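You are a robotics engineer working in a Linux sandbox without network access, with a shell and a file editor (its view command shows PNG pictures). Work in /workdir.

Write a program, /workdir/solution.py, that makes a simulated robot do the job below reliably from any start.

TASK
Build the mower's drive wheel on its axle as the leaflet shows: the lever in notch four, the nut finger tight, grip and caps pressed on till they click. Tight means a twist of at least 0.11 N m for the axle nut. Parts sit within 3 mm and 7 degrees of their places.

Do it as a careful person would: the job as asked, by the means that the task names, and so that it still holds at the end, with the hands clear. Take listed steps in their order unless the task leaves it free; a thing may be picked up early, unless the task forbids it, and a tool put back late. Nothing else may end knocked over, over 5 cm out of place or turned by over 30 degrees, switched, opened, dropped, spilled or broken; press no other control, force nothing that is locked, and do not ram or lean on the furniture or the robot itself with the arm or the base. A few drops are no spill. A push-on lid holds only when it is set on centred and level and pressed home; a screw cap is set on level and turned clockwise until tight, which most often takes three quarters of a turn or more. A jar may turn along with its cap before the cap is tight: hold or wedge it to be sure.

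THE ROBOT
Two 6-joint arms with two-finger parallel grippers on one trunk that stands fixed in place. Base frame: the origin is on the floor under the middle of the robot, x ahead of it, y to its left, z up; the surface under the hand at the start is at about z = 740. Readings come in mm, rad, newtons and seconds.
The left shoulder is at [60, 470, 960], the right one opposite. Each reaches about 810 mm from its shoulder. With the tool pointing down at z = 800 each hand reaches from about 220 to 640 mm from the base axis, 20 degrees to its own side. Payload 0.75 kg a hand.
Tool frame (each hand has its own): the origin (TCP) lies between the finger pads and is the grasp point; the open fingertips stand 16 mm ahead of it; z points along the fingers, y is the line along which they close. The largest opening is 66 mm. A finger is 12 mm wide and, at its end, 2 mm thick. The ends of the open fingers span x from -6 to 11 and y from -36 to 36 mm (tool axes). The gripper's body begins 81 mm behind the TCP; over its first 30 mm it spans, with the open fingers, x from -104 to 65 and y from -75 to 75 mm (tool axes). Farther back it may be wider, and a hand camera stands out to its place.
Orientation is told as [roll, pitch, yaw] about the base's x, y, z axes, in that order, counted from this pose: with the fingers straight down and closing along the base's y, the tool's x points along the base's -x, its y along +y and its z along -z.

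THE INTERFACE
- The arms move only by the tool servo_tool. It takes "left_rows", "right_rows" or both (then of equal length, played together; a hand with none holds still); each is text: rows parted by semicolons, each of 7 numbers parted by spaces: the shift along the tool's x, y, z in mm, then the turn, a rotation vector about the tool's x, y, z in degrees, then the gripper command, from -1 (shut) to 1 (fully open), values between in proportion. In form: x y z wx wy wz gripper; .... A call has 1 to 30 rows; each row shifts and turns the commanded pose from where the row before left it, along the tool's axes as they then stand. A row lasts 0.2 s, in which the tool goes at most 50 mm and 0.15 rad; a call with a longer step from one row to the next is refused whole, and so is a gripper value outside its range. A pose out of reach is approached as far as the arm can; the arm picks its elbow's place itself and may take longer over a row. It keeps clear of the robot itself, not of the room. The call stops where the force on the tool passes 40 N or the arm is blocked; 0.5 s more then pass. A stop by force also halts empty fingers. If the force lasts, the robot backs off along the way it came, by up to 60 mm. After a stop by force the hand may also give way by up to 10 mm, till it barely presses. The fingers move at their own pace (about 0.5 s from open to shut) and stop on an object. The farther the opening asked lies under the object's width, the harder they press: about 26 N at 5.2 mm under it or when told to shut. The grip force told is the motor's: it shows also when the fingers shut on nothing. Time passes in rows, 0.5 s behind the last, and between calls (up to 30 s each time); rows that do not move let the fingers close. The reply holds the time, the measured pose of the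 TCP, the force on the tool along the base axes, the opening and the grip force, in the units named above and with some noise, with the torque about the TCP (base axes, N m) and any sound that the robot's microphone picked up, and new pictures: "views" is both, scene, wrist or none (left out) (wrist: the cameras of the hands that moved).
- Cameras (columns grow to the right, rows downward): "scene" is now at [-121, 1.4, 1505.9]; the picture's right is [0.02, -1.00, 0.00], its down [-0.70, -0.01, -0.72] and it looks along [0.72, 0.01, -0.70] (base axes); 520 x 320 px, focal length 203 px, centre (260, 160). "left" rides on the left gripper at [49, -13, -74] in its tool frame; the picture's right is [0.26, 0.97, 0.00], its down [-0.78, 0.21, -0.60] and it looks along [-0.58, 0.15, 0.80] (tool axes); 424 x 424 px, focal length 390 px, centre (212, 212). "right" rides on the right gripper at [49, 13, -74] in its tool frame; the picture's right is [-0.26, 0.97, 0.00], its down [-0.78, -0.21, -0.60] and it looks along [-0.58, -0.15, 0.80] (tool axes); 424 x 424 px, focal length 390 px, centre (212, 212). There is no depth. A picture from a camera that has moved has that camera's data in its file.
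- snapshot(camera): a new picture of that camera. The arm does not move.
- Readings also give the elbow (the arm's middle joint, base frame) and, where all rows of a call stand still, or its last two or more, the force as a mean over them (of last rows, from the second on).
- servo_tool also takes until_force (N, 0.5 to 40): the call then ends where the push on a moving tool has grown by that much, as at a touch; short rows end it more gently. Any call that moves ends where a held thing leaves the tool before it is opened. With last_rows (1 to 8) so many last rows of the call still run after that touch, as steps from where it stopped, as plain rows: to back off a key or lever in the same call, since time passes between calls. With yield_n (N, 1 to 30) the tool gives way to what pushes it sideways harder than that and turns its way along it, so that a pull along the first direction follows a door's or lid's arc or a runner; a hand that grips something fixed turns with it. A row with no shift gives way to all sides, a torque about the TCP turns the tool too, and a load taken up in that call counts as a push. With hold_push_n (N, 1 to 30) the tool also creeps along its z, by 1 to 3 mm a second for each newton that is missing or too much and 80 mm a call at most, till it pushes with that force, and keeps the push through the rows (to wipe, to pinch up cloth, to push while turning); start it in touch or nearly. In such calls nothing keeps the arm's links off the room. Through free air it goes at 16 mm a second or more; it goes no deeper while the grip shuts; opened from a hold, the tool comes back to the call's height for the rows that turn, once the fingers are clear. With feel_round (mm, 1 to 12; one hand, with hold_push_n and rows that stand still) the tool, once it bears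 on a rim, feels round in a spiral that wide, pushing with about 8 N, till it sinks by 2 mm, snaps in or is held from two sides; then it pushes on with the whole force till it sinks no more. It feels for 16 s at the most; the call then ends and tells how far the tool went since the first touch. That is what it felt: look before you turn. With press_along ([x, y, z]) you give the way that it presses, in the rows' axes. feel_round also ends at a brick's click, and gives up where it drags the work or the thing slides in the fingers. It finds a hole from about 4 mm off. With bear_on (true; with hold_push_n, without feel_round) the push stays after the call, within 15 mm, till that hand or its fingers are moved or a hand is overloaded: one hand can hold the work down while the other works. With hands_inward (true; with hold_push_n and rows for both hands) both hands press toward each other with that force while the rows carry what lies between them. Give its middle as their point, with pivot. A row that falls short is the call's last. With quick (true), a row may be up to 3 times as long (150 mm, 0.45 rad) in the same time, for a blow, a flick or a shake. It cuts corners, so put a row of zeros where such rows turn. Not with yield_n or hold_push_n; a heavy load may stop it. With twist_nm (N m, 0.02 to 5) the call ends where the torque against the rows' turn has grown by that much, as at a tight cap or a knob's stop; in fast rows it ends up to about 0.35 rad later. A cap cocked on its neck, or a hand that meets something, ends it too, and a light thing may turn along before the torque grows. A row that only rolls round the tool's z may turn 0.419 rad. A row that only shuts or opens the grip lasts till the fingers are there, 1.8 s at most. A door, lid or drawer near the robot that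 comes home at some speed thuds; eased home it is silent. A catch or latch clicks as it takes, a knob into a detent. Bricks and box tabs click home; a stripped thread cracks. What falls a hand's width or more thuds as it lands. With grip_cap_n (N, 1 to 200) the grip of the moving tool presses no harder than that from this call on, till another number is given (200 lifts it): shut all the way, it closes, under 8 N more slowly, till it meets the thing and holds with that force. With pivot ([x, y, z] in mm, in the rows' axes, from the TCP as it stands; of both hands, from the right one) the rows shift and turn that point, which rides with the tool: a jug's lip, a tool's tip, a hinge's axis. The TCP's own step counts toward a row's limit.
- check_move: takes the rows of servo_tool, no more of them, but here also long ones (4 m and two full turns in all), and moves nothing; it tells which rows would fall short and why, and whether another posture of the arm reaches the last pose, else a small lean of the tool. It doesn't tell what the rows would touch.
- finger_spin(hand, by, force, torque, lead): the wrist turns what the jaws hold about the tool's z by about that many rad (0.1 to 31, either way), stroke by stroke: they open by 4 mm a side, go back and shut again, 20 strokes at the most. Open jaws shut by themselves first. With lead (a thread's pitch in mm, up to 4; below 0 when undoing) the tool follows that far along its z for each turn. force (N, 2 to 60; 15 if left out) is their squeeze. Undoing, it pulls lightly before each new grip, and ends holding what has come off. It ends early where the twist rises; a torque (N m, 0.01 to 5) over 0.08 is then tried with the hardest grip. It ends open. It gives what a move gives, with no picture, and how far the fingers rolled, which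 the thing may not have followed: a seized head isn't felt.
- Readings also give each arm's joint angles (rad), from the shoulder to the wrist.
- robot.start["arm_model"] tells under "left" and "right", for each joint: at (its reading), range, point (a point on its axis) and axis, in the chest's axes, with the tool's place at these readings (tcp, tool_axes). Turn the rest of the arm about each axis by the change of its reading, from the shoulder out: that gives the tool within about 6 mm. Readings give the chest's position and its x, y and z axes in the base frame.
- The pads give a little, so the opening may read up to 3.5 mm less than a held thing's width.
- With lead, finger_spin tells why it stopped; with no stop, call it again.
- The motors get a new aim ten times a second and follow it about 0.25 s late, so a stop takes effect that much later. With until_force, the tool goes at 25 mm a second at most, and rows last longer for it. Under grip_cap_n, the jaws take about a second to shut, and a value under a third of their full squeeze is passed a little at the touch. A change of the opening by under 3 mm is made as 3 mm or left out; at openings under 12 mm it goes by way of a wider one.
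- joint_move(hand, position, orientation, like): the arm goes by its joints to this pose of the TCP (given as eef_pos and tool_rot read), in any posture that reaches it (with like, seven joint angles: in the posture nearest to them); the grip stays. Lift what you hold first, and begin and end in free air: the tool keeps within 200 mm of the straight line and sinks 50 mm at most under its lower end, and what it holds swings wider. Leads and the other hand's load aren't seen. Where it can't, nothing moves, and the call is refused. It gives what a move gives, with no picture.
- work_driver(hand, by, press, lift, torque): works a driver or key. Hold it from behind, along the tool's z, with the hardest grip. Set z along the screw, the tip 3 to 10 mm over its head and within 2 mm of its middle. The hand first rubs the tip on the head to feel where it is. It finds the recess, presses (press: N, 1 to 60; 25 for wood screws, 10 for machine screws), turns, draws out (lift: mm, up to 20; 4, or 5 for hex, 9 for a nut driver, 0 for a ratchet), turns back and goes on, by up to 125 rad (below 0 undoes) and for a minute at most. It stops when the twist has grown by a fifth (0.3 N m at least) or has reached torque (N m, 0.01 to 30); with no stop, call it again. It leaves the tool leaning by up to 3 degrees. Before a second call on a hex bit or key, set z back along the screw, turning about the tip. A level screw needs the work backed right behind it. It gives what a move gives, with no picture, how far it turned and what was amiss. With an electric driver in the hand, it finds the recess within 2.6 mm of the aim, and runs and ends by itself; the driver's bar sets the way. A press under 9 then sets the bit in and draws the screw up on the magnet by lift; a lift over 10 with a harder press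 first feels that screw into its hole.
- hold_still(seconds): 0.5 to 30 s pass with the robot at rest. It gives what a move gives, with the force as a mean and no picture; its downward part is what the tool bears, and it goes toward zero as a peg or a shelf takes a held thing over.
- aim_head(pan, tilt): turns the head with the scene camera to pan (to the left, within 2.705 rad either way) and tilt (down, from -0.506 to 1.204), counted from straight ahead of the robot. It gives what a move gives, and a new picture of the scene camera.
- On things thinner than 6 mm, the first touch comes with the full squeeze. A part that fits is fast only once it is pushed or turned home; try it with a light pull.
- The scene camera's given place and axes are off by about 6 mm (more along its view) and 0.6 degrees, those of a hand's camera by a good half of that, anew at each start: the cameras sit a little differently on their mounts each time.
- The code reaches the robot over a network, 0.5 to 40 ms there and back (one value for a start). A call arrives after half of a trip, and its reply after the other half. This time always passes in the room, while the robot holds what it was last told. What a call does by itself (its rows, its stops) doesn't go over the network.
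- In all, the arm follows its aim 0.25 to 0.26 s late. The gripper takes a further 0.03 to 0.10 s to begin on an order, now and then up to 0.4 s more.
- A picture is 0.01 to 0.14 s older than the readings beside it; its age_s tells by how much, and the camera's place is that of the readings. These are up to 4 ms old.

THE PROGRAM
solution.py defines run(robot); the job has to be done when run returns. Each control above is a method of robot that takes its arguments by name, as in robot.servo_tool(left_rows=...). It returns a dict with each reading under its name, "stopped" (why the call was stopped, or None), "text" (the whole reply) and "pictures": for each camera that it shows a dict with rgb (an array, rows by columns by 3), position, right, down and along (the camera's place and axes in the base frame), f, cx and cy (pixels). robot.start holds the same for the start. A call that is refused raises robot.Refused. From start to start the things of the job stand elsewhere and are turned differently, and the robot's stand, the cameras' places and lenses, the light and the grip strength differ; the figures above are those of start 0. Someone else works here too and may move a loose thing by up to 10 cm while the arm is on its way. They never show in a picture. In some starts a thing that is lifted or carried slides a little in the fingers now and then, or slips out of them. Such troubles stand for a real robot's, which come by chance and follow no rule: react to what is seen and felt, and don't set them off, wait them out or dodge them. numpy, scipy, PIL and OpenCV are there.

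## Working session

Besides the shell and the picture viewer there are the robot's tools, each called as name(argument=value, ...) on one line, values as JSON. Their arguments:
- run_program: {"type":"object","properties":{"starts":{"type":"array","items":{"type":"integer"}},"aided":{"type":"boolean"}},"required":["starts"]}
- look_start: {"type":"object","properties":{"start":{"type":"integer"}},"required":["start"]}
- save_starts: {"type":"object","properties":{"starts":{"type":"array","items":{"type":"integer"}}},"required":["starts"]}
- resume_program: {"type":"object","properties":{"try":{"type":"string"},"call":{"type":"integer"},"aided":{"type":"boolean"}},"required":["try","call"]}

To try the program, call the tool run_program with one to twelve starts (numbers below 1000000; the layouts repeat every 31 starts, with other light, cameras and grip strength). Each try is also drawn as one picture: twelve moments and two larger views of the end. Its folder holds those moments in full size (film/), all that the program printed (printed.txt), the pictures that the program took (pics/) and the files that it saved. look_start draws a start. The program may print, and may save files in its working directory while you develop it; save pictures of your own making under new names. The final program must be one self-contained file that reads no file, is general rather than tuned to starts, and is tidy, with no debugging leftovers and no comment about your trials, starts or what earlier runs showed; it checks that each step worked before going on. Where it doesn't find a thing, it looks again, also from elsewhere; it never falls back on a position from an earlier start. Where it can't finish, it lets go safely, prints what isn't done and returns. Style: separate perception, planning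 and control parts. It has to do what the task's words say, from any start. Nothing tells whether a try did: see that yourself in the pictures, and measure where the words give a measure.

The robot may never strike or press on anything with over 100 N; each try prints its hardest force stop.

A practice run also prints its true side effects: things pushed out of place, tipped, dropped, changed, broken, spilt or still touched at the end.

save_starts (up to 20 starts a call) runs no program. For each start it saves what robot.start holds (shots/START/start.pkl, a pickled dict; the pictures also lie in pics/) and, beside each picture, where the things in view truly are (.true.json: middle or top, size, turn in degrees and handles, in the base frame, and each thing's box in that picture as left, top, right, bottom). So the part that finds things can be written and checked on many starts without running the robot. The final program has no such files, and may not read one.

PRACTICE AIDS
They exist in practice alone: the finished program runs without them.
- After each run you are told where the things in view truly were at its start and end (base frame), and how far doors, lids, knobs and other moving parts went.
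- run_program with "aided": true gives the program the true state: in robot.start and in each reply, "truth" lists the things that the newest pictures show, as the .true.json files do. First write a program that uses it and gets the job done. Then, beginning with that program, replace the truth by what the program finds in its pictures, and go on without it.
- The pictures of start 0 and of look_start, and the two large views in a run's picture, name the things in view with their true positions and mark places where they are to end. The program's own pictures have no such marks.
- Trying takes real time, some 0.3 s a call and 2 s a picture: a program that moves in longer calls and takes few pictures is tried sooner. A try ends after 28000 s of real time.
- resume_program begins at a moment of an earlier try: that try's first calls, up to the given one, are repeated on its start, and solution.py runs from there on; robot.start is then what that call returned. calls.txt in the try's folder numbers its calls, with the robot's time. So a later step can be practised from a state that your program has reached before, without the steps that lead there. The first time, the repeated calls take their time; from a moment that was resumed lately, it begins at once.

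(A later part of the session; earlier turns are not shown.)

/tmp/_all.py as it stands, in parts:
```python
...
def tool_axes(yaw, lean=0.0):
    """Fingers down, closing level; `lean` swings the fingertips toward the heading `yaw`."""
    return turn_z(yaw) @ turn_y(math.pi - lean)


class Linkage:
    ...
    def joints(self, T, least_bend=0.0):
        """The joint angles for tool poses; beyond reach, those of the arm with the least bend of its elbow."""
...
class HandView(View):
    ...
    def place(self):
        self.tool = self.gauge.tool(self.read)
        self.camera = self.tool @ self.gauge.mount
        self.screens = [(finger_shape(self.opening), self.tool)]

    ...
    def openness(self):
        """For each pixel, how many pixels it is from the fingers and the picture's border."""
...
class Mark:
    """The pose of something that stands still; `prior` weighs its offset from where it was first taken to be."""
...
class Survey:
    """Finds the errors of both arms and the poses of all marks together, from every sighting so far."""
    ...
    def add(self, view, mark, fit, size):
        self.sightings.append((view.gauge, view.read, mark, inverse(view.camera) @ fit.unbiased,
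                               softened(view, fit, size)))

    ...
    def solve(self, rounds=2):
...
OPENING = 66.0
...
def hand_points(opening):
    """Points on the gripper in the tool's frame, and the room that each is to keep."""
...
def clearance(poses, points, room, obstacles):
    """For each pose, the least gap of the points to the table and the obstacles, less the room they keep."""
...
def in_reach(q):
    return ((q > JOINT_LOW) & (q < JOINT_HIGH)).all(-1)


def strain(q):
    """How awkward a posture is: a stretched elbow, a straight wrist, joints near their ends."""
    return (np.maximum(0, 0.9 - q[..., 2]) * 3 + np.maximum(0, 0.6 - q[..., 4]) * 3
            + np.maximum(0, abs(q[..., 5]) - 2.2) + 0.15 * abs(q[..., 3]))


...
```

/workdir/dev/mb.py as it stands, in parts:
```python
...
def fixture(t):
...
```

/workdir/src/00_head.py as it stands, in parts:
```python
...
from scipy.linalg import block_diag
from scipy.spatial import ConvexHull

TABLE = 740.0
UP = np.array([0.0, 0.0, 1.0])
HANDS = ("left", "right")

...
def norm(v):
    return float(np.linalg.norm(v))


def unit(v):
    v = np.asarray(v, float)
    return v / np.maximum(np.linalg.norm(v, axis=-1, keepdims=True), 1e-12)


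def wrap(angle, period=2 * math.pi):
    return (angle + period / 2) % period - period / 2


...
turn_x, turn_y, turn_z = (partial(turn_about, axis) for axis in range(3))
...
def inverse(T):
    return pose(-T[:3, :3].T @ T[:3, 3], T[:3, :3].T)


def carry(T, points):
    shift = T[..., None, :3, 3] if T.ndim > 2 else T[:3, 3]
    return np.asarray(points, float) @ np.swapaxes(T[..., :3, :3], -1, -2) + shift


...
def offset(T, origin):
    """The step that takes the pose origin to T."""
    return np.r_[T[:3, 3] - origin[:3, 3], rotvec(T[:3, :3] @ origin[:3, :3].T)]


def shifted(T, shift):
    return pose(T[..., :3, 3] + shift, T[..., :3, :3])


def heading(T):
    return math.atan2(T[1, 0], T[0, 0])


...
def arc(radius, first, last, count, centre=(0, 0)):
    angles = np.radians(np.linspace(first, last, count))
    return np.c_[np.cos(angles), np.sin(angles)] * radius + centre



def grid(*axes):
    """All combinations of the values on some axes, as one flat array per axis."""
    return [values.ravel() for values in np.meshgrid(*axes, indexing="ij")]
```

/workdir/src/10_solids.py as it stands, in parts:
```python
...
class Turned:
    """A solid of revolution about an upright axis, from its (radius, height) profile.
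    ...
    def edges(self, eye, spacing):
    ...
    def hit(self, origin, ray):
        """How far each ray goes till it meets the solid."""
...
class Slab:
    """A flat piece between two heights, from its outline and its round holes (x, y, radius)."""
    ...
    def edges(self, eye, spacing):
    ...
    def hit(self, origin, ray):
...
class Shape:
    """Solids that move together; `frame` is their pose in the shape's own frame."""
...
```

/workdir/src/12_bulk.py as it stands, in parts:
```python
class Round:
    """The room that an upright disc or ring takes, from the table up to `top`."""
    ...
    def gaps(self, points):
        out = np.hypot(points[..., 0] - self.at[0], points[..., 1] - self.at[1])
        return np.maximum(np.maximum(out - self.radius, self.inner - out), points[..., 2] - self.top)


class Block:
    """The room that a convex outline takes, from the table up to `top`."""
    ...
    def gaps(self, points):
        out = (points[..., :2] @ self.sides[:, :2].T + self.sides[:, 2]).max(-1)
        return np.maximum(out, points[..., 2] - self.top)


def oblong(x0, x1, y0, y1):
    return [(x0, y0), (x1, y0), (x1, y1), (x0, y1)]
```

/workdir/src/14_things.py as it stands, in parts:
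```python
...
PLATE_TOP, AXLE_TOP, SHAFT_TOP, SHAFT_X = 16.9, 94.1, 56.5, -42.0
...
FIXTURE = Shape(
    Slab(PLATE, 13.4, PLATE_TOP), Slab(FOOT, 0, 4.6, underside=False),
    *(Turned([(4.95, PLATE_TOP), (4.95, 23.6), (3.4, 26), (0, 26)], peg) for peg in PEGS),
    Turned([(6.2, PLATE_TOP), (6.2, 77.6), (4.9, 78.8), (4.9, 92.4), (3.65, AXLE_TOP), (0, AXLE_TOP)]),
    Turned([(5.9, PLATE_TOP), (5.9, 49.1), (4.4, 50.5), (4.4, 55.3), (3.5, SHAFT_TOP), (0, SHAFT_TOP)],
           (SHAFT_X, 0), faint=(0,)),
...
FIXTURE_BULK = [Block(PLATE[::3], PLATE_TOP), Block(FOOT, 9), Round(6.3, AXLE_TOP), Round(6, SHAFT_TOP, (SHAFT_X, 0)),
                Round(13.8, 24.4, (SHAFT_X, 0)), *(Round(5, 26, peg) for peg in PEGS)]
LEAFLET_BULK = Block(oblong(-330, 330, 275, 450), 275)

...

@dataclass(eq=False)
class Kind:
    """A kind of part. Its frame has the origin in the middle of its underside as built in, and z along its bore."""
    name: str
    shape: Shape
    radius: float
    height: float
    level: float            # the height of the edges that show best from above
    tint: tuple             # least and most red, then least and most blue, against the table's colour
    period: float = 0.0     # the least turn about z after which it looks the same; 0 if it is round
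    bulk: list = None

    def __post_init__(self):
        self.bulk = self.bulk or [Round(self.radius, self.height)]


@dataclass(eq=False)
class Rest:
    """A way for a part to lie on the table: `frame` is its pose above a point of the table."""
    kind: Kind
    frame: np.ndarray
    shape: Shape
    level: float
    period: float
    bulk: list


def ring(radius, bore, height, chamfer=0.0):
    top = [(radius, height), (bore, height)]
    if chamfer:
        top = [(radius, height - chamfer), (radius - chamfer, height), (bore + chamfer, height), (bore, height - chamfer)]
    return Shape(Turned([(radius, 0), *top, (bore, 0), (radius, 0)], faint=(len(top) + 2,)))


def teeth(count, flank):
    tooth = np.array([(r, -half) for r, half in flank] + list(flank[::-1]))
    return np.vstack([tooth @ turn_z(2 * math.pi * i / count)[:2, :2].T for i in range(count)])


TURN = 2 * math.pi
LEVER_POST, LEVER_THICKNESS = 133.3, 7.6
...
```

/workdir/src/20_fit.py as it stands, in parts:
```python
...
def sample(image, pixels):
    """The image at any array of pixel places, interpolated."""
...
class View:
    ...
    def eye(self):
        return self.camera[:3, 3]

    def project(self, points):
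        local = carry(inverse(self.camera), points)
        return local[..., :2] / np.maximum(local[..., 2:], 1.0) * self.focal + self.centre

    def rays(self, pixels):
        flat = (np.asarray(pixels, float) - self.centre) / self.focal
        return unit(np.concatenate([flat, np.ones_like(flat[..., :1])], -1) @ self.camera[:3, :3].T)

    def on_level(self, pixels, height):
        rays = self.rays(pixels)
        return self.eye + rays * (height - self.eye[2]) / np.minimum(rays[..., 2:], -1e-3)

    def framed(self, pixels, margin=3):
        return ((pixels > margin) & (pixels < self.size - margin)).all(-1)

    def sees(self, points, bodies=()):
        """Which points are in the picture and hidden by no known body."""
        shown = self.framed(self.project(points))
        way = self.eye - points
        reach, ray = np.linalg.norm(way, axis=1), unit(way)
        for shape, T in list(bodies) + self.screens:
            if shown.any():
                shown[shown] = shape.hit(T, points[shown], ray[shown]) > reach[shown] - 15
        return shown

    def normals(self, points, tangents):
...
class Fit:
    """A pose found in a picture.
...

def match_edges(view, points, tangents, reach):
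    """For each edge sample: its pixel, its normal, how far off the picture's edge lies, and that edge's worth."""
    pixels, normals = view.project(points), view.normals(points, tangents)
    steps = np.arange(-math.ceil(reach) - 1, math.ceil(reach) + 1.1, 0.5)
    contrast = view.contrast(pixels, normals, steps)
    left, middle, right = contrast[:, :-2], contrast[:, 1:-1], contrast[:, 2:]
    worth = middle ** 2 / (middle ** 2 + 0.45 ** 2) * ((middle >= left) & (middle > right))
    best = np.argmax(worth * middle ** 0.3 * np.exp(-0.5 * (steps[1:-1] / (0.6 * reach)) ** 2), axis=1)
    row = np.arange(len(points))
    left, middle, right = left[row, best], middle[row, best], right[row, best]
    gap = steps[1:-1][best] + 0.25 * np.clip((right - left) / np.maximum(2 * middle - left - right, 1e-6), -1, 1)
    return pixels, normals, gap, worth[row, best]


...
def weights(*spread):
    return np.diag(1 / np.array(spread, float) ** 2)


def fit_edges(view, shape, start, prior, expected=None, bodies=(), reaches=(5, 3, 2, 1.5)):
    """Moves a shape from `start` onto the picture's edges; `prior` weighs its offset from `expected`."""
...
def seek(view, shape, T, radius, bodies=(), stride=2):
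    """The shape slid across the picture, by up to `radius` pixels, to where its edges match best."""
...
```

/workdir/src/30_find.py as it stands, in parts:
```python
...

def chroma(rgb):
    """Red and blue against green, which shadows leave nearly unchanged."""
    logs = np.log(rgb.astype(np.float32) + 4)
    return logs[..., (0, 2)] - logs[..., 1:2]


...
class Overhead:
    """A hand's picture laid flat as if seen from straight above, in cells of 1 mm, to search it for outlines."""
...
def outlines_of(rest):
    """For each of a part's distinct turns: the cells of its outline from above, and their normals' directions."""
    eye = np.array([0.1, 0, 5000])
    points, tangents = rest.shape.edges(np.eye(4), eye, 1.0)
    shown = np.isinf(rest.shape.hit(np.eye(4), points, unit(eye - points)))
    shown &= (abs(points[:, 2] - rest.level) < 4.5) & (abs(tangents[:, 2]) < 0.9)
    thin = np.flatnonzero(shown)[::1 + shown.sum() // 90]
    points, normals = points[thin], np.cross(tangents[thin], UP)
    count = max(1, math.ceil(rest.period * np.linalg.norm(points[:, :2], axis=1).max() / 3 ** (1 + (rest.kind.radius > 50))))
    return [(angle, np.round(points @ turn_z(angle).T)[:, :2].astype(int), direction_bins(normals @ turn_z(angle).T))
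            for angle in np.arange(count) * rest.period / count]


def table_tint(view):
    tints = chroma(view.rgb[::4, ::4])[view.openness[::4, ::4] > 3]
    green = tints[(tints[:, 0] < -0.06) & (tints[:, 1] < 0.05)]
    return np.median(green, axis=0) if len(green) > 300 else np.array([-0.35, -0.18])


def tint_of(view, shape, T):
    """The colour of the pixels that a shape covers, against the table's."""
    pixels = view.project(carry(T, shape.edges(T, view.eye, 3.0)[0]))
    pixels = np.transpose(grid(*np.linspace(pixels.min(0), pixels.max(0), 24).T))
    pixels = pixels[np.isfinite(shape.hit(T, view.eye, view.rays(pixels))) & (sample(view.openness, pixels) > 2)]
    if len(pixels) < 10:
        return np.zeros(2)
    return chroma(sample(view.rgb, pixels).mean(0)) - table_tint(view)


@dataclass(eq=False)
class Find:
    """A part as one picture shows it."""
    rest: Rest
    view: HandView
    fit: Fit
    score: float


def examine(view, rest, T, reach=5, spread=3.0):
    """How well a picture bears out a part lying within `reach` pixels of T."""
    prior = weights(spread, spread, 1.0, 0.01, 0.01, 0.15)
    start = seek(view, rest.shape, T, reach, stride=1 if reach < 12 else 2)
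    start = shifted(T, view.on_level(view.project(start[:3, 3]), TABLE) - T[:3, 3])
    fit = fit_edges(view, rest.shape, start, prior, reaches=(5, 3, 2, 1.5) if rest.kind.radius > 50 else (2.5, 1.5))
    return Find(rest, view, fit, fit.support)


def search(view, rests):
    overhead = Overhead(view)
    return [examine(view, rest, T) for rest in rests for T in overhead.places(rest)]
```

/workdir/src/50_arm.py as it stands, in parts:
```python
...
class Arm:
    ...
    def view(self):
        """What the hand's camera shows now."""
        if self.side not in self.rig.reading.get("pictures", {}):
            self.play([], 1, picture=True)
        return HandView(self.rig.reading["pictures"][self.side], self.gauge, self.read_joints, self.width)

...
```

View /workdir/v/b.png

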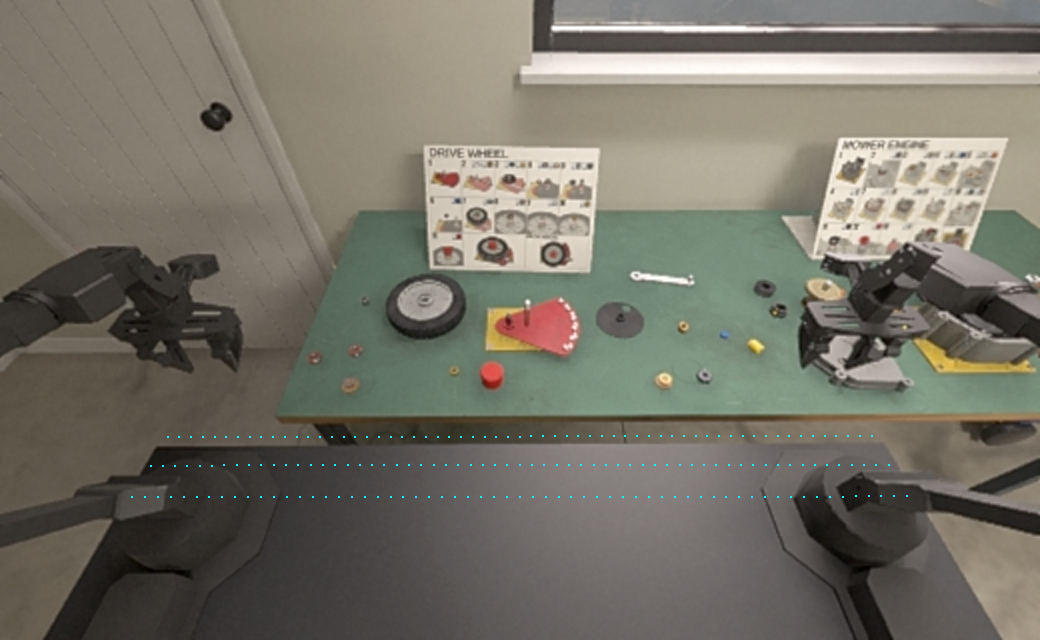

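```bash
cd /workdir && python3 - <<'E'
p='src/14_things.py';s=open(p).read()
a=s.index("@dataclass(eq=False)\nclass Kind:")
s=s[:a].replace("LEAFLET_BULK = Block(oblong(-330, 330, 275, 450), 275)","""# Beside the fixture stand the leaflet's board and, far to the right, the things of another job.
SURROUNDINGS = [Block(oblong(-230, 230, 275, 450), 275), Block(oblong(620, 1200, -250, 450), 90)]
OWN_STAND = [Block(oblong(-300, 187, -650, 650), 836), Round(65, 1020, (60, 470)), Round(65, 1020, (60, -470))]""")+'''@dataclass(eq=False)
class Kind:
    """A kind of part. Its frame has the origin in the middle of its underside as built in, and z along its bore."""
    name: str
    shape: Shape
    radius: float
    height: float
    level: float              # the height of the edges that show best from above
    tint: tuple               # least and most red, least and most blue, against the table's colour
    width: float              # across the place where it is held
    low: float                # how far down the fingertips may come
    at: float = 0.0           # where along x it is held
    sides: int = 0            # from how many sides it can be held; 0 for any
    period: float = 0.0       # the least turn about z after which it looks the same; 0 if it is round
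    reversible: bool = False
    bulk: list = None

    def __post_init__(self):
        self.bulk = self.bulk or [Round(self.radius, self.height)]

    @property
    def keyed(self):
        return self.period == TURN


@dataclass(eq=False)
class Rest:
    """A way for a part to lie on the table: `frame` is its pose above a point of the table."""
    kind: Kind
    frame: np.ndarray
    shape: Shape
    level: float
    period: float
    bulk: list
    stays: bool = False       # the bulk is a stand's, which stays when the part is taken


def ring(radius, bore, height, chamfer=0.0):
    top = [(radius, height), (bore, height)]
    if chamfer:
        top = [(radius, height - chamfer), (radius - chamfer, height), (bore + chamfer, height), (bore, height - chamfer)]
    return Shape(Turned([(radius, 0), *top, (bore, 0), (radius, 0)], faint=(len(top) + 2,)))


def teeth(count, flank):
    tooth = np.array([(r, -half) for r, half in flank] + list(flank[::-1]))
    return np.vstack([tooth @ turn_z(TURN * i / count)[:2, :2].T for i in range(count)])


GREY, BRASS = (0.05, 0.45, -0.1, 0.35), (0.2, 0.8, -1.2, -0.2)
LEVER_POST, LEVER_THICKNESS = 133.3, 7.6
LEVER = Kind(
    "height lever",
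    Shape(Slab(np.vstack([arc(14.05, 40, 320, 17), arc(9.05, -90, 90, 9, (133.7, 0))]), 0, LEVER_THICKNESS, [(0, 0, 6.5)]),
          Turned([(4.4, LEVER_THICKNESS), (4.4, 24.9), (3.6, 25.7), (0, 25.7)], (LEVER_POST, 0))),
    143, 26, 7.6, GREY, width=18, low=1.5, at=60, sides=2, period=TURN,
    bulk=[Round(14, 7.6), Block(oblong(0, 143, -9, 9), 7.6), Round(4.5, 26, (LEVER_POST, 0))])
BUSHING = Kind("bronze bushing", ring(9.87, 6.17, 15.9, 0.7), 10, 16, 16, BRASS, width=20, low=8.5, reversible=True)
SHIELD = Kind(
    "dust shield",
    Shape(Slab(arc(57.1, 0, 352.5, 48), 0, 2, [(SHAFT_X, 0, 10.45), (0, 0, 6.55)]),
          Turned([(10.65, 2), (10.65, 14.6), (6.55, 14.6), (6.55, 0)], faint=(3,))),
    57, 15, 2, GREY, width=21.5, low=4.5, period=TURN, bulk=[Round(57, 2), Round(10.8, 15)])
GRIP = Kind(
    "lever grip",
    Shape(Turned([(4.4, 19), (4.4, 1.2), (5.6, 0), (10, 0), (11.05, 1.05), (11.05, 24), (7, 28.2), (0, 28.2)], faint=(0,))),
    11, 28, 26, (0.15, 0.8, -2, -0.1), width=22, low=9)
BEARING = Kind(
    "ball bearing",
    Shape(Turned([(13.8, 0), (13.8, 8.5), (11.9, 8.5), (8.85, 8.5), (6.55, 8.5), (6.55, 0), (13.8, 0)], faint=(6,))),
    14, 8.7, 8.5, (0.35, 0.9, -0.1, 0.3), width=28, low=3.5, reversible=True)
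BRONZE_WASHER = Kind("bronze washer", ring(11.85, 6.45, 2.9), 12, 3, 3, BRASS, width=24, low=-1.5, reversible=True)
SLEEVE = Kind("spacer sleeve", ring(8.4, 6.45, 19.7), 8.5, 20, 20, (0, 0.33, -0.1, 0.3), width=17, low=9, reversible=True)
GEAR = Kind(
    "pinion gear", Shape(Slab(teeth(14, [(11.3, 1.3), (13.85, 1.25), (15.6, 0.45)]), 0, 13.9, [(0, 0, 6.2)])),
    15.7, 14, 14, GREY, width=31, low=4, period=TURN / 14, reversible=True)
PINION_CAP = Kind(
    "pinion cap", Shape(Turned([(4.5, 6), (4.5, 0), (8.5, 0), (8.5, 7.4), (7.85, 8.5), (0, 8.5)], faint=(0,))),
    8.5, 8.4, 8, (-0.6, 0.2, 0.3, 1.2), width=17, low=1.8)
WHEEL = Kind(
    "drive wheel",
    Shape(Turned([(87, 0), (93, 6), (93, 34), (87, 41), (61.5, 41), (58, 41), (58, 33), (18.65, 33), (18.65, 45),
                  (14.1, 45), (14.1, 39), (8.9, 39), (8.9, 0)], faint=(0, 1, 2, 3, 12))),
    94, 46, 41, GREY, width=37.3, low=37, bulk=[Round(94, 42, inner=57), Round(94, 35), Round(18.7, 45.5)])
STEEL_WASHER = Kind("steel washer", ring(10.75, 5.65, 2.25), 11, 2.3, 2, GREY, width=22, low=-1, reversible=True)
NUT = Kind("axle nut", Shape(Slab(arc(9.6, 0, 300, 6), 0, 9.8, [(0, 0, 5.25)])), 9.8, 10, 10, BRASS,
           width=17, low=2.5, sides=6, period=TURN / 6, reversible=True)
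HUB_CAP = Kind(
    "hub cap", Shape(Turned([(19, 30), (19, 0), (22.9, 0), (22.9, 33.6), (19.9, 36.7), (0, 36.7)], faint=(0,))),
    23, 37, 35, (0.7, 3, -0.4, 0.5), width=46, low=17)


@cache
def upright(kind):
    return Rest(kind, np.eye(4), kind.shape, kind.level, kind.period, kind.bulk)


@cache
def on_side(kind):
    frame = pose((-kind.height / 2, 0, kind.radius), turn_y(math.pi / 2))
    bulk = [Block(oblong(-kind.height / 2, kind.height / 2, -kind.radius, kind.radius), 2 * kind.radius)]
    return Rest(kind, frame, Shape(*kind.shape.solids, frame=frame), kind.radius + 2, TURN, bulk)


def on_stand(kind, neck, peg):
    seat = 14.0
    stand = Turned([(16.9, -seat), (16.9, 3.3 - seat), (neck, 3.3 - seat), (neck, 0), (peg, 0), (peg, 3.7),
                    (peg - 1.05, 5), (0, 5)], faint=(4,))
    frame = pose(seat * UP)
    return Rest(kind, frame, Shape(stand, *kind.shape.solids, frame=frame), seat + kind.height, 0.0,
                [Round(17, 3.5), Round(neck, seat + 5)], stays=True)


LAID_OUT = [upright(kind) for kind in (WHEEL, SHIELD, LEVER, HUB_CAP, BEARING, GEAR, BUSHING, SLEEVE, PINION_CAP, NUT)]
LAID_OUT += [on_side(GRIP), on_stand(BRONZE_WASHER, 8.1, 5.65), on_stand(STEEL_WASHER, 7.45, 4.7)]


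@dataclass(eq=False)
class Step:
    """One part of the leaflet, with its seat in the fixture's frame."""
    kind: Kind
    seat: np.ndarray
    entry: float              # the height at which its underside meets the top of its shaft
    short: float = 0.0        # how far above its seat the fingers have to let it go
    clicks: bool = False


NOTCH_FOUR = turn_z(math.radians(-16))
STEPS = [
    Step(LEVER, pose((0, 0, PLATE_TOP), NOTCH_FOUR), AXLE_TOP),
    Step(BUSHING, pose((SHAFT_X, 0, PLATE_TOP)), SHAFT_TOP),
    Step(SHIELD, pose((0, 0, 24.5)), AXLE_TOP),
    Step(GRIP, pose(NOTCH_FOUR @ (LEVER_POST, 0, 24.5)), 42.6, clicks=True),
    Step(BEARING, pose((0, 0, 39.2)), AXLE_TOP),
    Step(BRONZE_WASHER, pose((SHAFT_X, 0, 32.9)), SHAFT_TOP),
    Step(SLEEVE, pose((0, 0, 47.9)), AXLE_TOP),
    Step(GEAR, pose((SHAFT_X, 0, 35.9)), SHAFT_TOP),
    Step(PINION_CAP, pose((SHAFT_X, 0, 50.0)), SHAFT_TOP, clicks=True),
    Step(WHEEL, pose((0, 0, 29.0)), AXLE_TOP),
    Step(BEARING, pose((0, 0, 68.0)), AXLE_TOP, short=3.5),
    Step(STEEL_WASHER, pose((0, 0, 76.7)), AXLE_TOP, short=2.0),
    Step(NUT, pose((0, 0, 79.0)), AXLE_TOP),
    Step(HUB_CAP, pose((0, 0, 63.0)), 75.0, clicks=True),
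]
'''
open(p,'w').write(s)
p='src/00_head.py';s=open(p).read()
s=s.replace("TABLE = 740.0\n","TABLE = 740.0\nTURN = 2 * math.pi\n").replace("period=2 * math.pi","period=TURN")
open(p,'w').write(s)

p='src/20_fit.py';s=open(p).read()
s=s.replace('''    def sees(self, points, bodies=()):
        """Which points are in the picture and hidden by no known body."""
        shown = self.framed(self.project(points))
        way = self.eye - points
        reach, ray = np.linalg.norm(way, axis=1), unit(way)
        for shape, T in list(bodies) + self.screens:
            if shown.any():
                shown[shown] = shape.hit(T, points[shown], ray[shown]) > reach[shown] - 15
        return shown
''','''    def unhidden(self, points, bodies):
        shown = np.ones(len(points), bool)
        way = self.eye - points
        reach, ray = np.linalg.norm(way, axis=1), unit(way)
        for shape, T in bodies:
            if shown.any():
                shown[shown] = shape.hit(T, points[shown], ray[shown]) > reach[shown] - 15
        return shown

    def sees(self, points, bodies=()):
        """Which points are in the picture and hidden by no known body."""
        shown = self.framed(self.project(points))
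        shown[shown] = self.unhidden(points[shown], [*bodies, *self.screens])
        return shown
''')
s=s.replace('''def match_edges(''','''def share_in_sight(view, shape, T, bodies=()):
    """The share of a shape's near side that is in the picture and behind nothing else."""
    points = carry(T, shape.edges(T, view.eye, 4.0)[0])
    points = points[view.unhidden(points, [(shape, T)])]
    return float(view.sees(points, bodies).mean()) if len(points) else 0.0


def match_edges(''')
open(p,'w').write(s)

p='src/30_find.py';s=open(p).read()
a=s.index("def table_tint(view)")
s=s[:a]+'''def table_tint(view):
    tints = chroma(view.rgb[::4, ::4])[view.openness[::4, ::4] > 3]
    green = tints[(tints[:, 0] < -0.06) & (tints[:, 1] < 0.05)]
    return np.median(green, axis=0) if len(green) > 300 else np.array([-0.35, -0.18])


def shows_table(view, points):
    """Which points show the table's green, and which of them are in the open at all."""
    pixels = view.project(points)
    tint = chroma(sample(view.rgb, pixels)) - table_tint(view)
    in_open = sample(view.openness, pixels) > 4
    return in_open & (abs(tint) < (0.16, 0.2)).all(-1), in_open


def off_colour(view, kind, T):
    """How far the colour of the pixels that a part would cover is from the part's."""
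    pixels = view.project(carry(T, kind.shape.edges(T, view.eye, 3.0)[0]))
    pixels = np.transpose(grid(*np.linspace(pixels.min(0), pixels.max(0), 24).T))
    pixels = pixels[np.isfinite(kind.shape.hit(T, view.eye, view.rays(pixels))) & (sample(view.openness, pixels) > 2)]
    if len(pixels) < 10:
        return 1.0
    tint = chroma(sample(view.rgb, pixels).mean(0)) - table_tint(view)
    least, most = np.reshape(kind.tint, (2, 2)).T
    return norm(tint - np.clip(tint, least, most))


def green_around(view, rest, T):
    """The share of a part's near surroundings that shows the table."""
    points = carry(T, footprint(rest.bulk, 9, 8.0))
    points = points[np.min([bulk.placed(T).gaps(points) for bulk in rest.bulk], axis=0) > 5]
    green, in_open = shows_table(view, points[view.unhidden(points, [(rest.shape, T)])])
    return green.sum() / max(1, in_open.sum())


@dataclass(eq=False)
class Find:
    """A part as one picture shows it."""
    rest: Rest
    view: HandView
    fit: Fit
    score: float = 0.0

    @property
    def bulk(self):
        return [bulk.placed(self.fit.pose) for bulk in self.rest.bulk]


def examine(view, rest, T, reach=5, bodies=()):
    """How well a picture bears out a part lying within `reach` pixels of T."""
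    start = seek(view, rest.shape, T, reach, bodies, stride=1)
    start = shifted(T, view.on_level(view.project(start[:3, 3]), T[2, 3]) - T[:3, 3])
    fit = fit_edges(view, rest.shape, start, weights(3, 3, 1, 0.01, 0.01, 0.15), bodies=bodies,
                    reaches=(5, 3, 2, 1.5) if rest.kind.radius > 50 else (2.5, 1.5))
    if fit.support < DOUBTFUL:
        return Find(rest, view, fit)
    return Find(rest, view, fit, fit.support - off_colour(view, rest.kind, fit.pose @ rest.frame)
                - 0.5 * max(0, 0.7 - share_in_sight(view, rest.shape, fit.pose, bodies))
                - 0.5 * max(0, 0.5 - green_around(view, rest, fit.pose)))


def search(view, rests):
    overhead = Overhead(view)
    finds = [examine(view, rest, T) for rest in rests for T in overhead.places(rest)]
    return [find for find in finds if find.score > DOUBTFUL]


def best_finds(finds, wanted, taken):
    """The best finds of the wanted kinds that keep off each other and off the room already taken."""
    chosen, wanted, taken = [], list(wanted), list(taken)
    for find in sorted(finds, key=lambda find: -find.score - 0.15 * (find.rest.kind.radius > 50)):
        middle = carry(find.fit.pose, (find.rest.kind.at, 0, 0))
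        if find.rest.kind in wanted and all(bulk.gaps(middle) > 4 for bulk in taken):
            chosen.append(find)
            wanted.remove(find.rest.kind)
            taken += find.bulk
    return chosen
'''
s=s.replace("def chroma(rgb):","DOUBTFUL, SURE = 0.45, 0.62\n\n\ndef chroma(rgb):")
s=s.replace('''    count = max(1, math.ceil(rest.period * np.linalg.norm(points[:, :2], axis=1).max() / 3 ** (1 + (rest.kind.radius > 50))))
''','''    arc_step = 9.0 if rest.kind.radius > 50 else 3.0
    count = max(1, math.ceil(rest.period * np.linalg.norm(points[:, :2], axis=1).max() / arc_step))
''')
open(p,'w').write(s)

p='src/12_bulk.py';s=open(p).read()
s+='''

def footprint(bulks, margin, spacing):
    """Points of the plane z = 0 that cover some bulks, widened by a margin."""
    points = []
    for bulk in bulks:
        if isinstance(bulk, Round):
            for radius in np.arange(bulk.radius + margin, 0, -spacing):
                points.append(arc(radius, 0, 360, 2 + math.ceil(TURN * radius / spacing), bulk.at)[1:])
        else:
            low, high = bulk.corners.min(0) - margin, bulk.corners.max(0) + margin
            points.append(np.transpose(grid(*(np.linspace(a, b, 1 + math.ceil((b - a) / spacing))
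                                              for a, b in zip(low, high)))))
    return np.pad(np.vstack(points), ((0, 0), (0, 1)))
'''
open(p,'w').write(s)
E
cat > src/35_bench.py <<'E'


# ====================================================================== perception: what is where

class Part:
    """A loose part."""

    def __init__(self, rest, T):
        self.kind, self.rest = rest.kind, rest
        self.mark = Mark(pose((*T[:2, 3], TABLE), turn_z(heading(T))))

    @property
    def pose(self):
        return self.mark.pose @ self.rest.frame

    @property
    def middle(self):
        return carry(self.mark.pose, (self.kind.at, 0, self.rest.level))

    @property
    def bulk(self):
        return [bulk.placed(self.mark.pose) for bulk in self.rest.bulk]


class Bench:
    """The fixture with what is built on it, the loose parts, and the stretch of table known to be there."""

    CELL = 20.0

    def __init__(self, gauges, fixture):
        self.survey = Survey(gauges)
        self.fixture = Mark(fixture, weights(15, 15, 0.1, 0.0005, 0.0005, 0.1))
        self.parts, self.stands, self.built = [], [], {}
        x, y = grid(np.arange(-210, 291, self.CELL), np.arange(-520, 521, self.CELL))
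        cells = fixture[:3, 3] + np.c_[x, y, 0 * x]
        self.cells = cells[np.min([bulk.gaps(cells) for bulk in self.obstacles()], axis=0) > 0]
        self.is_table = np.zeros(len(self.cells), bool)

    def obstacles(self, without=None):
        frame = self.fixture.pose
        bulks = OWN_STAND + [bulk.placed(frame) for bulk in FIXTURE_BULK + SURROUNDINGS]
        bulks += [bulk.placed(frame @ T) for step, T in self.built.items() for bulk in step.kind.bulk]
        return bulks + [bulk for part in self.parts + self.stands if part is not without for bulk in part.bulk]

    def assembly(self, without=None):
        """The built parts as bodies that may hide something."""
        return [(step.kind.shape, self.fixture.pose @ T) for step, T in self.built.items() if step is not without]

    def bodies(self, without=None):
        return [(FIXTURE, self.fixture.pose), *self.assembly(),
                *((part.rest.shape, part.mark.pose) for part in self.parts if part is not without
                  and part.kind.height > 30)]

    def missing(self, in_hand=None):
        kinds = [step.kind for step in STEPS if step not in self.built]
        for kind in [part.kind for part in self.parts] + ([in_hand] if in_hand else []):
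            if kind in kinds:
                kinds.remove(kind)
        return kinds

    def seat(self, step):
        """A step's seat in the fixture's frame; the grip goes where the lever has truly come to lie."""
        if step.kind is GRIP:
            return pose((*carry(self.built[STEPS[0]], (LEVER_POST, 0, 0))[:2], step.seat[2, 3]))
        return step.seat

    def note_table(self, view):
        self.is_table |= shows_table(view, self.cells)[0] & in_good_sight(view.camera, view, self.cells)

    def note(self, part, find):
        self.survey.add(find.view, part.mark, find.fit, min(80, 2 * part.kind.radius))

    def admit(self, find, others=()):
        part = Part(find.rest, find.fit.pose)
        self.parts.append(part)
        for other in {find, *others}:
            gap = offset(other.fit.pose, find.fit.pose)
            if other.rest is find.rest and norm(gap[:3]) < 5 and (abs(gap[5]) < 0.1 or not find.rest.period):
                self.note(part, other)
        self.is_table |= np.min([bulk.gaps(self.cells) for bulk in part.bulk], axis=0) < self.CELL
        return part

    def remove(self, part, taken=False):
        self.parts.remove(part)
        if part.rest.stays and taken:
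            self.stands.append(part)

    def confirm(self, part, view, reach=8):
        """Whether the picture shows the part where it was; if so, the picture refines its place."""
        find = examine(view, part.rest, part.mark.pose, reach, self.bodies(part))
        if find.score < DOUBTFUL + 0.05:
            return False
        self.note(part, find)
        self.survey.solve()
        return True


def in_good_sight(camera, view, cells):
    """Which cells of the table a camera at this pose shows well, if its fingers stand as in `view`."""
    local = carry(inverse(camera), cells)
    depth, away = np.maximum(local[:, 2], 1), np.linalg.norm(local, axis=1)
    open_by = sample(view.openness, local[:, :2] / depth[:, None] * view.focal + view.centre)
    return (open_by > 18 * view.focal / depth) & (away < 430) & (camera[2, 3] - TABLE > 0.64 * away)


def fit_held(view, kind, expected, bodies=()):
    """The pose of a part in the fingers; it may have slid, or tipped about the line on which they close."""
    frame = block_diag(*[view.tool[:3, :3]] * 2)
    prior = frame @ weights(1.2, 0.6, 1.2, 0.015, 0.03, 0.015) @ frame.T
    pivot = view.tool @ pose((3, 0, 14))
    own_turn = np.r_[0, 0, 0, expected[:3, 2]]
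    if kind.period and not kind.sides:
        prior -= 0.98 * np.outer(prior @ own_turn, prior @ own_turn) / (own_turn @ prior @ own_turn)
    best = fit_edges(view, kind.shape, expected, prior, bodies=bodies, reaches=(8, 5, 3, 2, 1.5))
    if best.support < SURE:
        for tip in np.radians([0, -8, 8, -18, 18, -30, 30]):
            start = seek(view, kind.shape, pivot @ pose(R=turn_y(tip)) @ inverse(pivot) @ expected, 30, bodies)
            fit = fit_edges(view, kind.shape, start, prior / 9, bodies=bodies)
            if fit.support > best.support + 0.04:
                best = fit
    return best


def fit_built(view, kind, seat, highest, bodies):
    """The pose of a part that is on its shaft, anywhere from its seat up to `highest` above it."""
    prior = weights(0.4, 0.4, 3, 0.01, 0.01, 0.1)
    turns = np.arange(4) * kind.period / 4 if kind.period and not kind.keyed else [0.0]
    best = Fit(seat)
    for rise in np.arange(0, highest + 1, 2.0):
        for turn in turns:
            fit = fit_edges(view, kind.shape, shifted(seat, rise * UP) @ pose(R=turn_z(turn)), prior, bodies=bodies,
                            reaches=(4, 2.5, 1.5))
            if fit.support > best.support + 0.02:
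                best = fit
        if best.support > SURE + 0.08:
            break
    return best
E
cat > src/45_grasp.py <<'E'


def lookouts(gauge, obstacles):
    """Postures from which to search the table, with their cameras' poses."""
    bearing, out, turn, lean = grid(np.radians(np.arange(-80, 81, 10)), np.arange(200, 561, 60),
                                    np.radians([-60, -30, 0, 30, 60]), np.radians([-30, -15, 0]))
    places = gauge.linkage.shoulder * (1, 1, 0) + np.c_[out * np.cos(bearing), out * np.sin(bearing), 0 * out + TABLE + 215]
    poses = pose(places, tool_axes(bearing + turn, lean))
    q = gauge.linkage.joints(poses)
    good = in_reach(q) & (abs(places[:, 1]) < 620)
    good[good] = clearance(poses[good], *hand_points(OPENING), obstacles) > 20
    return q[good], poses[good] @ gauge.mount


# ====================================================================== planning: grasps and moves

GRASP_TURNS, GRASP_LEANS = np.radians(np.arange(0, 360, 15)), np.radians(np.arange(-180, 180, 7.5))
FINGER_GAP = 6.0
SET_DOWN_COST = 4.0


def fingertip(lean):
    """The point of the fingers' ends that is laid on a part's axis, and how far above their lowest corner it is."""
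    sine = np.sin(lean)
    aside, back = 3.0 * np.clip(sine / 0.45, -1, 1), 4.0 * np.clip((abs(sine) - 0.7) / 0.3, 0, 1)
    return np.stack([3.15 + aside, 0 * sine, 16.3 - back], -1), (5.05 - abs(aside)) * abs(sine)


def grasp(kind, turn, lean):
    """The tool's pose in the frame of the part that it holds."""
    tip, above = fingertip(lean)
    height = kind.height / 2 + (kind.low + above - kind.height / 2) * np.clip(2 * np.cos(lean), -1, 1)
    return pose(np.stack([kind.at + 0 * height, 0 * height, height], -1), tool_axes(turn, lean)) @ pose(-tip)


def pose_costs(linkage, tools, opening, obstacles, lift):
    """What it costs to stand at each tool pose and to rise from it by `lift`; infinite where that can't be done."""
    costs = np.full(tools.shape[:-2], np.inf)
    low, high = linkage.joints(tools), linkage.joints(shifted(tools, lift * UP))
    good = in_reach(low) & in_reach(high) & (abs(low - high).max(-1) < 0.9)
    good &= (abs(tools[..., 2, 1]) < 0.12) & (tools[..., 2, 2] < -0.5)
    if good.any():
        points, room = hand_points(opening)
        tight = clearance(tools[good], points, room, obstacles)
        wide = clearance(tools[good], points[room > 3], room[room > 3], obstacles)
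        lean, slant = np.arccos(-tools[good][:, 2, 2]), np.arccos(-tools[good][:, 2, :3] @ unit((-46, 0, 88)))
        costs[good] = np.where(tight > 0, np.maximum(strain(low[good]), strain(high[good])) * 0.5 + 2 * lean ** 2
                               + 0.4 * slant ** 2 + np.maximum(0, 1 - wide / 10), np.inf)
    return costs


@dataclass(eq=False)
class Station:
    """A pose of a part, with each arm's cost for each grasp of it there."""
    pose: np.ndarray
    costs: np.ndarray
    rest: Rest = None


def station(linkages, kind, T, obstacles, lift, rest=None):
    turn, lean = np.meshgrid(GRASP_TURNS, GRASP_LEANS, indexing="ij")
    tools = shifted(T @ grasp(kind, turn, lean), max(0, 0.3 - kind.low) * UP * (T[2, 3] < TABLE + 1))
    costs = np.array([pose_costs(linkage, tools, kind.width + 2 * FINGER_GAP, obstacles, lift) for linkage in linkages])
    if kind.sides:
        costs[:, abs(wrap(GRASP_TURNS, TURN / kind.sides)) > 0.01] = np.inf
    return Station(T, costs, rest)


def link(kind, source, target):
    """The cost of the best single carry between two stations, with its arm and grasp."""
    total = source.costs + (target.costs if kind.keyed else target.costs.min(1, keepdims=True))
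    best = np.unravel_index(np.argmin(total), total.shape)
    return total[best], best


@dataclass
class Move:
    """One carry of a part: to its seat, or, with a `rest`, to a place on the table from which it is taken anew."""
    side: str
    grasp: np.ndarray
    target: np.ndarray
    rest: Rest = None


def free_places(bench, part, rest, count):
    """Poses for a part on free table, spread over the stretch where the arms work."""
    obstacles = bench.obstacles(part) + (part.bulk if part.rest.stays else [])
    outline = footprint(rest.bulk, 14, 12.0)
    known = cKDTree(bench.cells[bench.is_table, :2])
    cells = bench.cells[bench.is_table & (abs(bench.cells[:, 1]) < 420) & (bench.cells[:, 0] < 660)]
    turns = np.arange(8) * TURN / 8 if rest.period == TURN else np.zeros(1)
    poses = (pose(cells[:, None], turn_z(turns)) @ pose((-part.kind.at, 0, 0))).reshape(-1, 4, 4)
    placed = carry(poses, outline)
    room = np.min([bulk.gaps(placed).min(-1) for bulk in obstacles], axis=0)
    on_table = (known.query(placed[..., :2])[0] < bench.CELL).all(-1)
    middles = carry(poses, [(part.kind.at, 0, 0)])[:, 0]
    worth = np.where(on_table & (room > 0), np.minimum(room, 50) - 0.1 * np.linalg.norm(middles - (380, 0, TABLE), axis=1),
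                     -np.inf)
    chosen = []
    while count and np.isfinite(worth.max()):
        away = np.linalg.norm(middles - middles[np.argmax(worth)], axis=1)
        chosen += list(poses[(away < 1) & np.isfinite(worth)])
        worth[away < 55] = -np.inf
        count -= 1
    return chosen


def next_move(linkages, bench, part, step):
    """The first carry of the cheapest way to bring a part to its seat; None if there is none."""
    kind, obstacles = part.kind, bench.obstacles()
    others = bench.obstacles(part) + (part.bulk if part.rest.stays else [])
    frames = [np.eye(4)] + [pose(kind.height * UP, turn_x(math.pi))] * (kind.reversible and abs(part.pose[2, 2]) < 0.5)
    sources = [station(linkages, kind, part.pose @ frame, obstacles, 40) for frame in frames]
    seat = shifted(bench.fixture.pose @ bench.seat(step), step.short * UP)
    own = [bulk.placed(seat) for bulk in kind.bulk]
    goal = station(linkages, kind, seat, others + own, step.entry - step.seat[2, 3] + 16)
    ways = [(*link(kind, source, goal), source, goal) for source in sources]
    if min(way[0] for way in ways) > SET_DOWN_COST + 2:
        stops = []
        for rest in [upright(kind)] + [on_side(kind)] * (part.pose[2, 2] < 0.5):
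            for T in free_places(bench, part, rest, 8 if rest.period == TURN else 24):
                own = [bulk.placed(T) for bulk in rest.bulk]
                stops.append(station(linkages, kind, T @ rest.frame, others + own, 40, rest))
        onward = np.array([link(kind, stop, goal)[0] for stop in stops])
        ready = [stops[i] for i in np.argsort(onward)[:10]], np.sort(onward)[:10]
        for stop, cost in zip(stops, onward):
            cost = min(cost, *(link(kind, stop, then)[0] + SET_DOWN_COST + rest for then, rest in zip(*ready)))
            for source in sources:
                first, how = link(kind, source, stop)
                ways.append((first + SET_DOWN_COST + cost, how, source, stop))
    cost, (arm, turn, lean), source, target = min(ways, key=lambda way: way[0])
    if not np.isfinite(cost):
        return None
    tool = source.pose @ grasp(kind, GRASP_TURNS[turn], GRASP_LEANS[lean])
    return Move(HANDS[arm], inverse(part.pose) @ tool, target.pose, target.rest), inverse(part.pose) @ source.pose


def best_turn(linkage, kind, target, held, obstacles, lift):
    """The target pose of a held part, turned about its own axis to suit the arm; None if no turn does."""
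    turns = np.zeros(1) if kind.keyed else np.radians(np.arange(0, 360, 5))
    targets = target @ pose(R=turn_z(turns))
    own = [bulk.placed(target) for bulk in kind.bulk] if target[2, 2] > 0.9 else []
    costs = pose_costs(linkage, shifted(targets @ inverse(held), 2 * UP), kind.width + FINGER_GAP, obstacles + own, lift)
    return targets[np.argmin(costs)] if np.isfinite(costs.min()) else None


def held_points(kind, held):
    """Points on a held part in the tool's frame."""
    under = footprint(kind.bulk, 0, 10.0)
    return carry(held, np.vstack([under, under[::3] + min(kind.height, kind.bulk[0].top) * UP]))
E
sed -i 's/^from scipy.spatial import ConvexHull/from scipy.spatial import ConvexHull, cKDTree/' src/00_head.py
```

```text
(no output)
```

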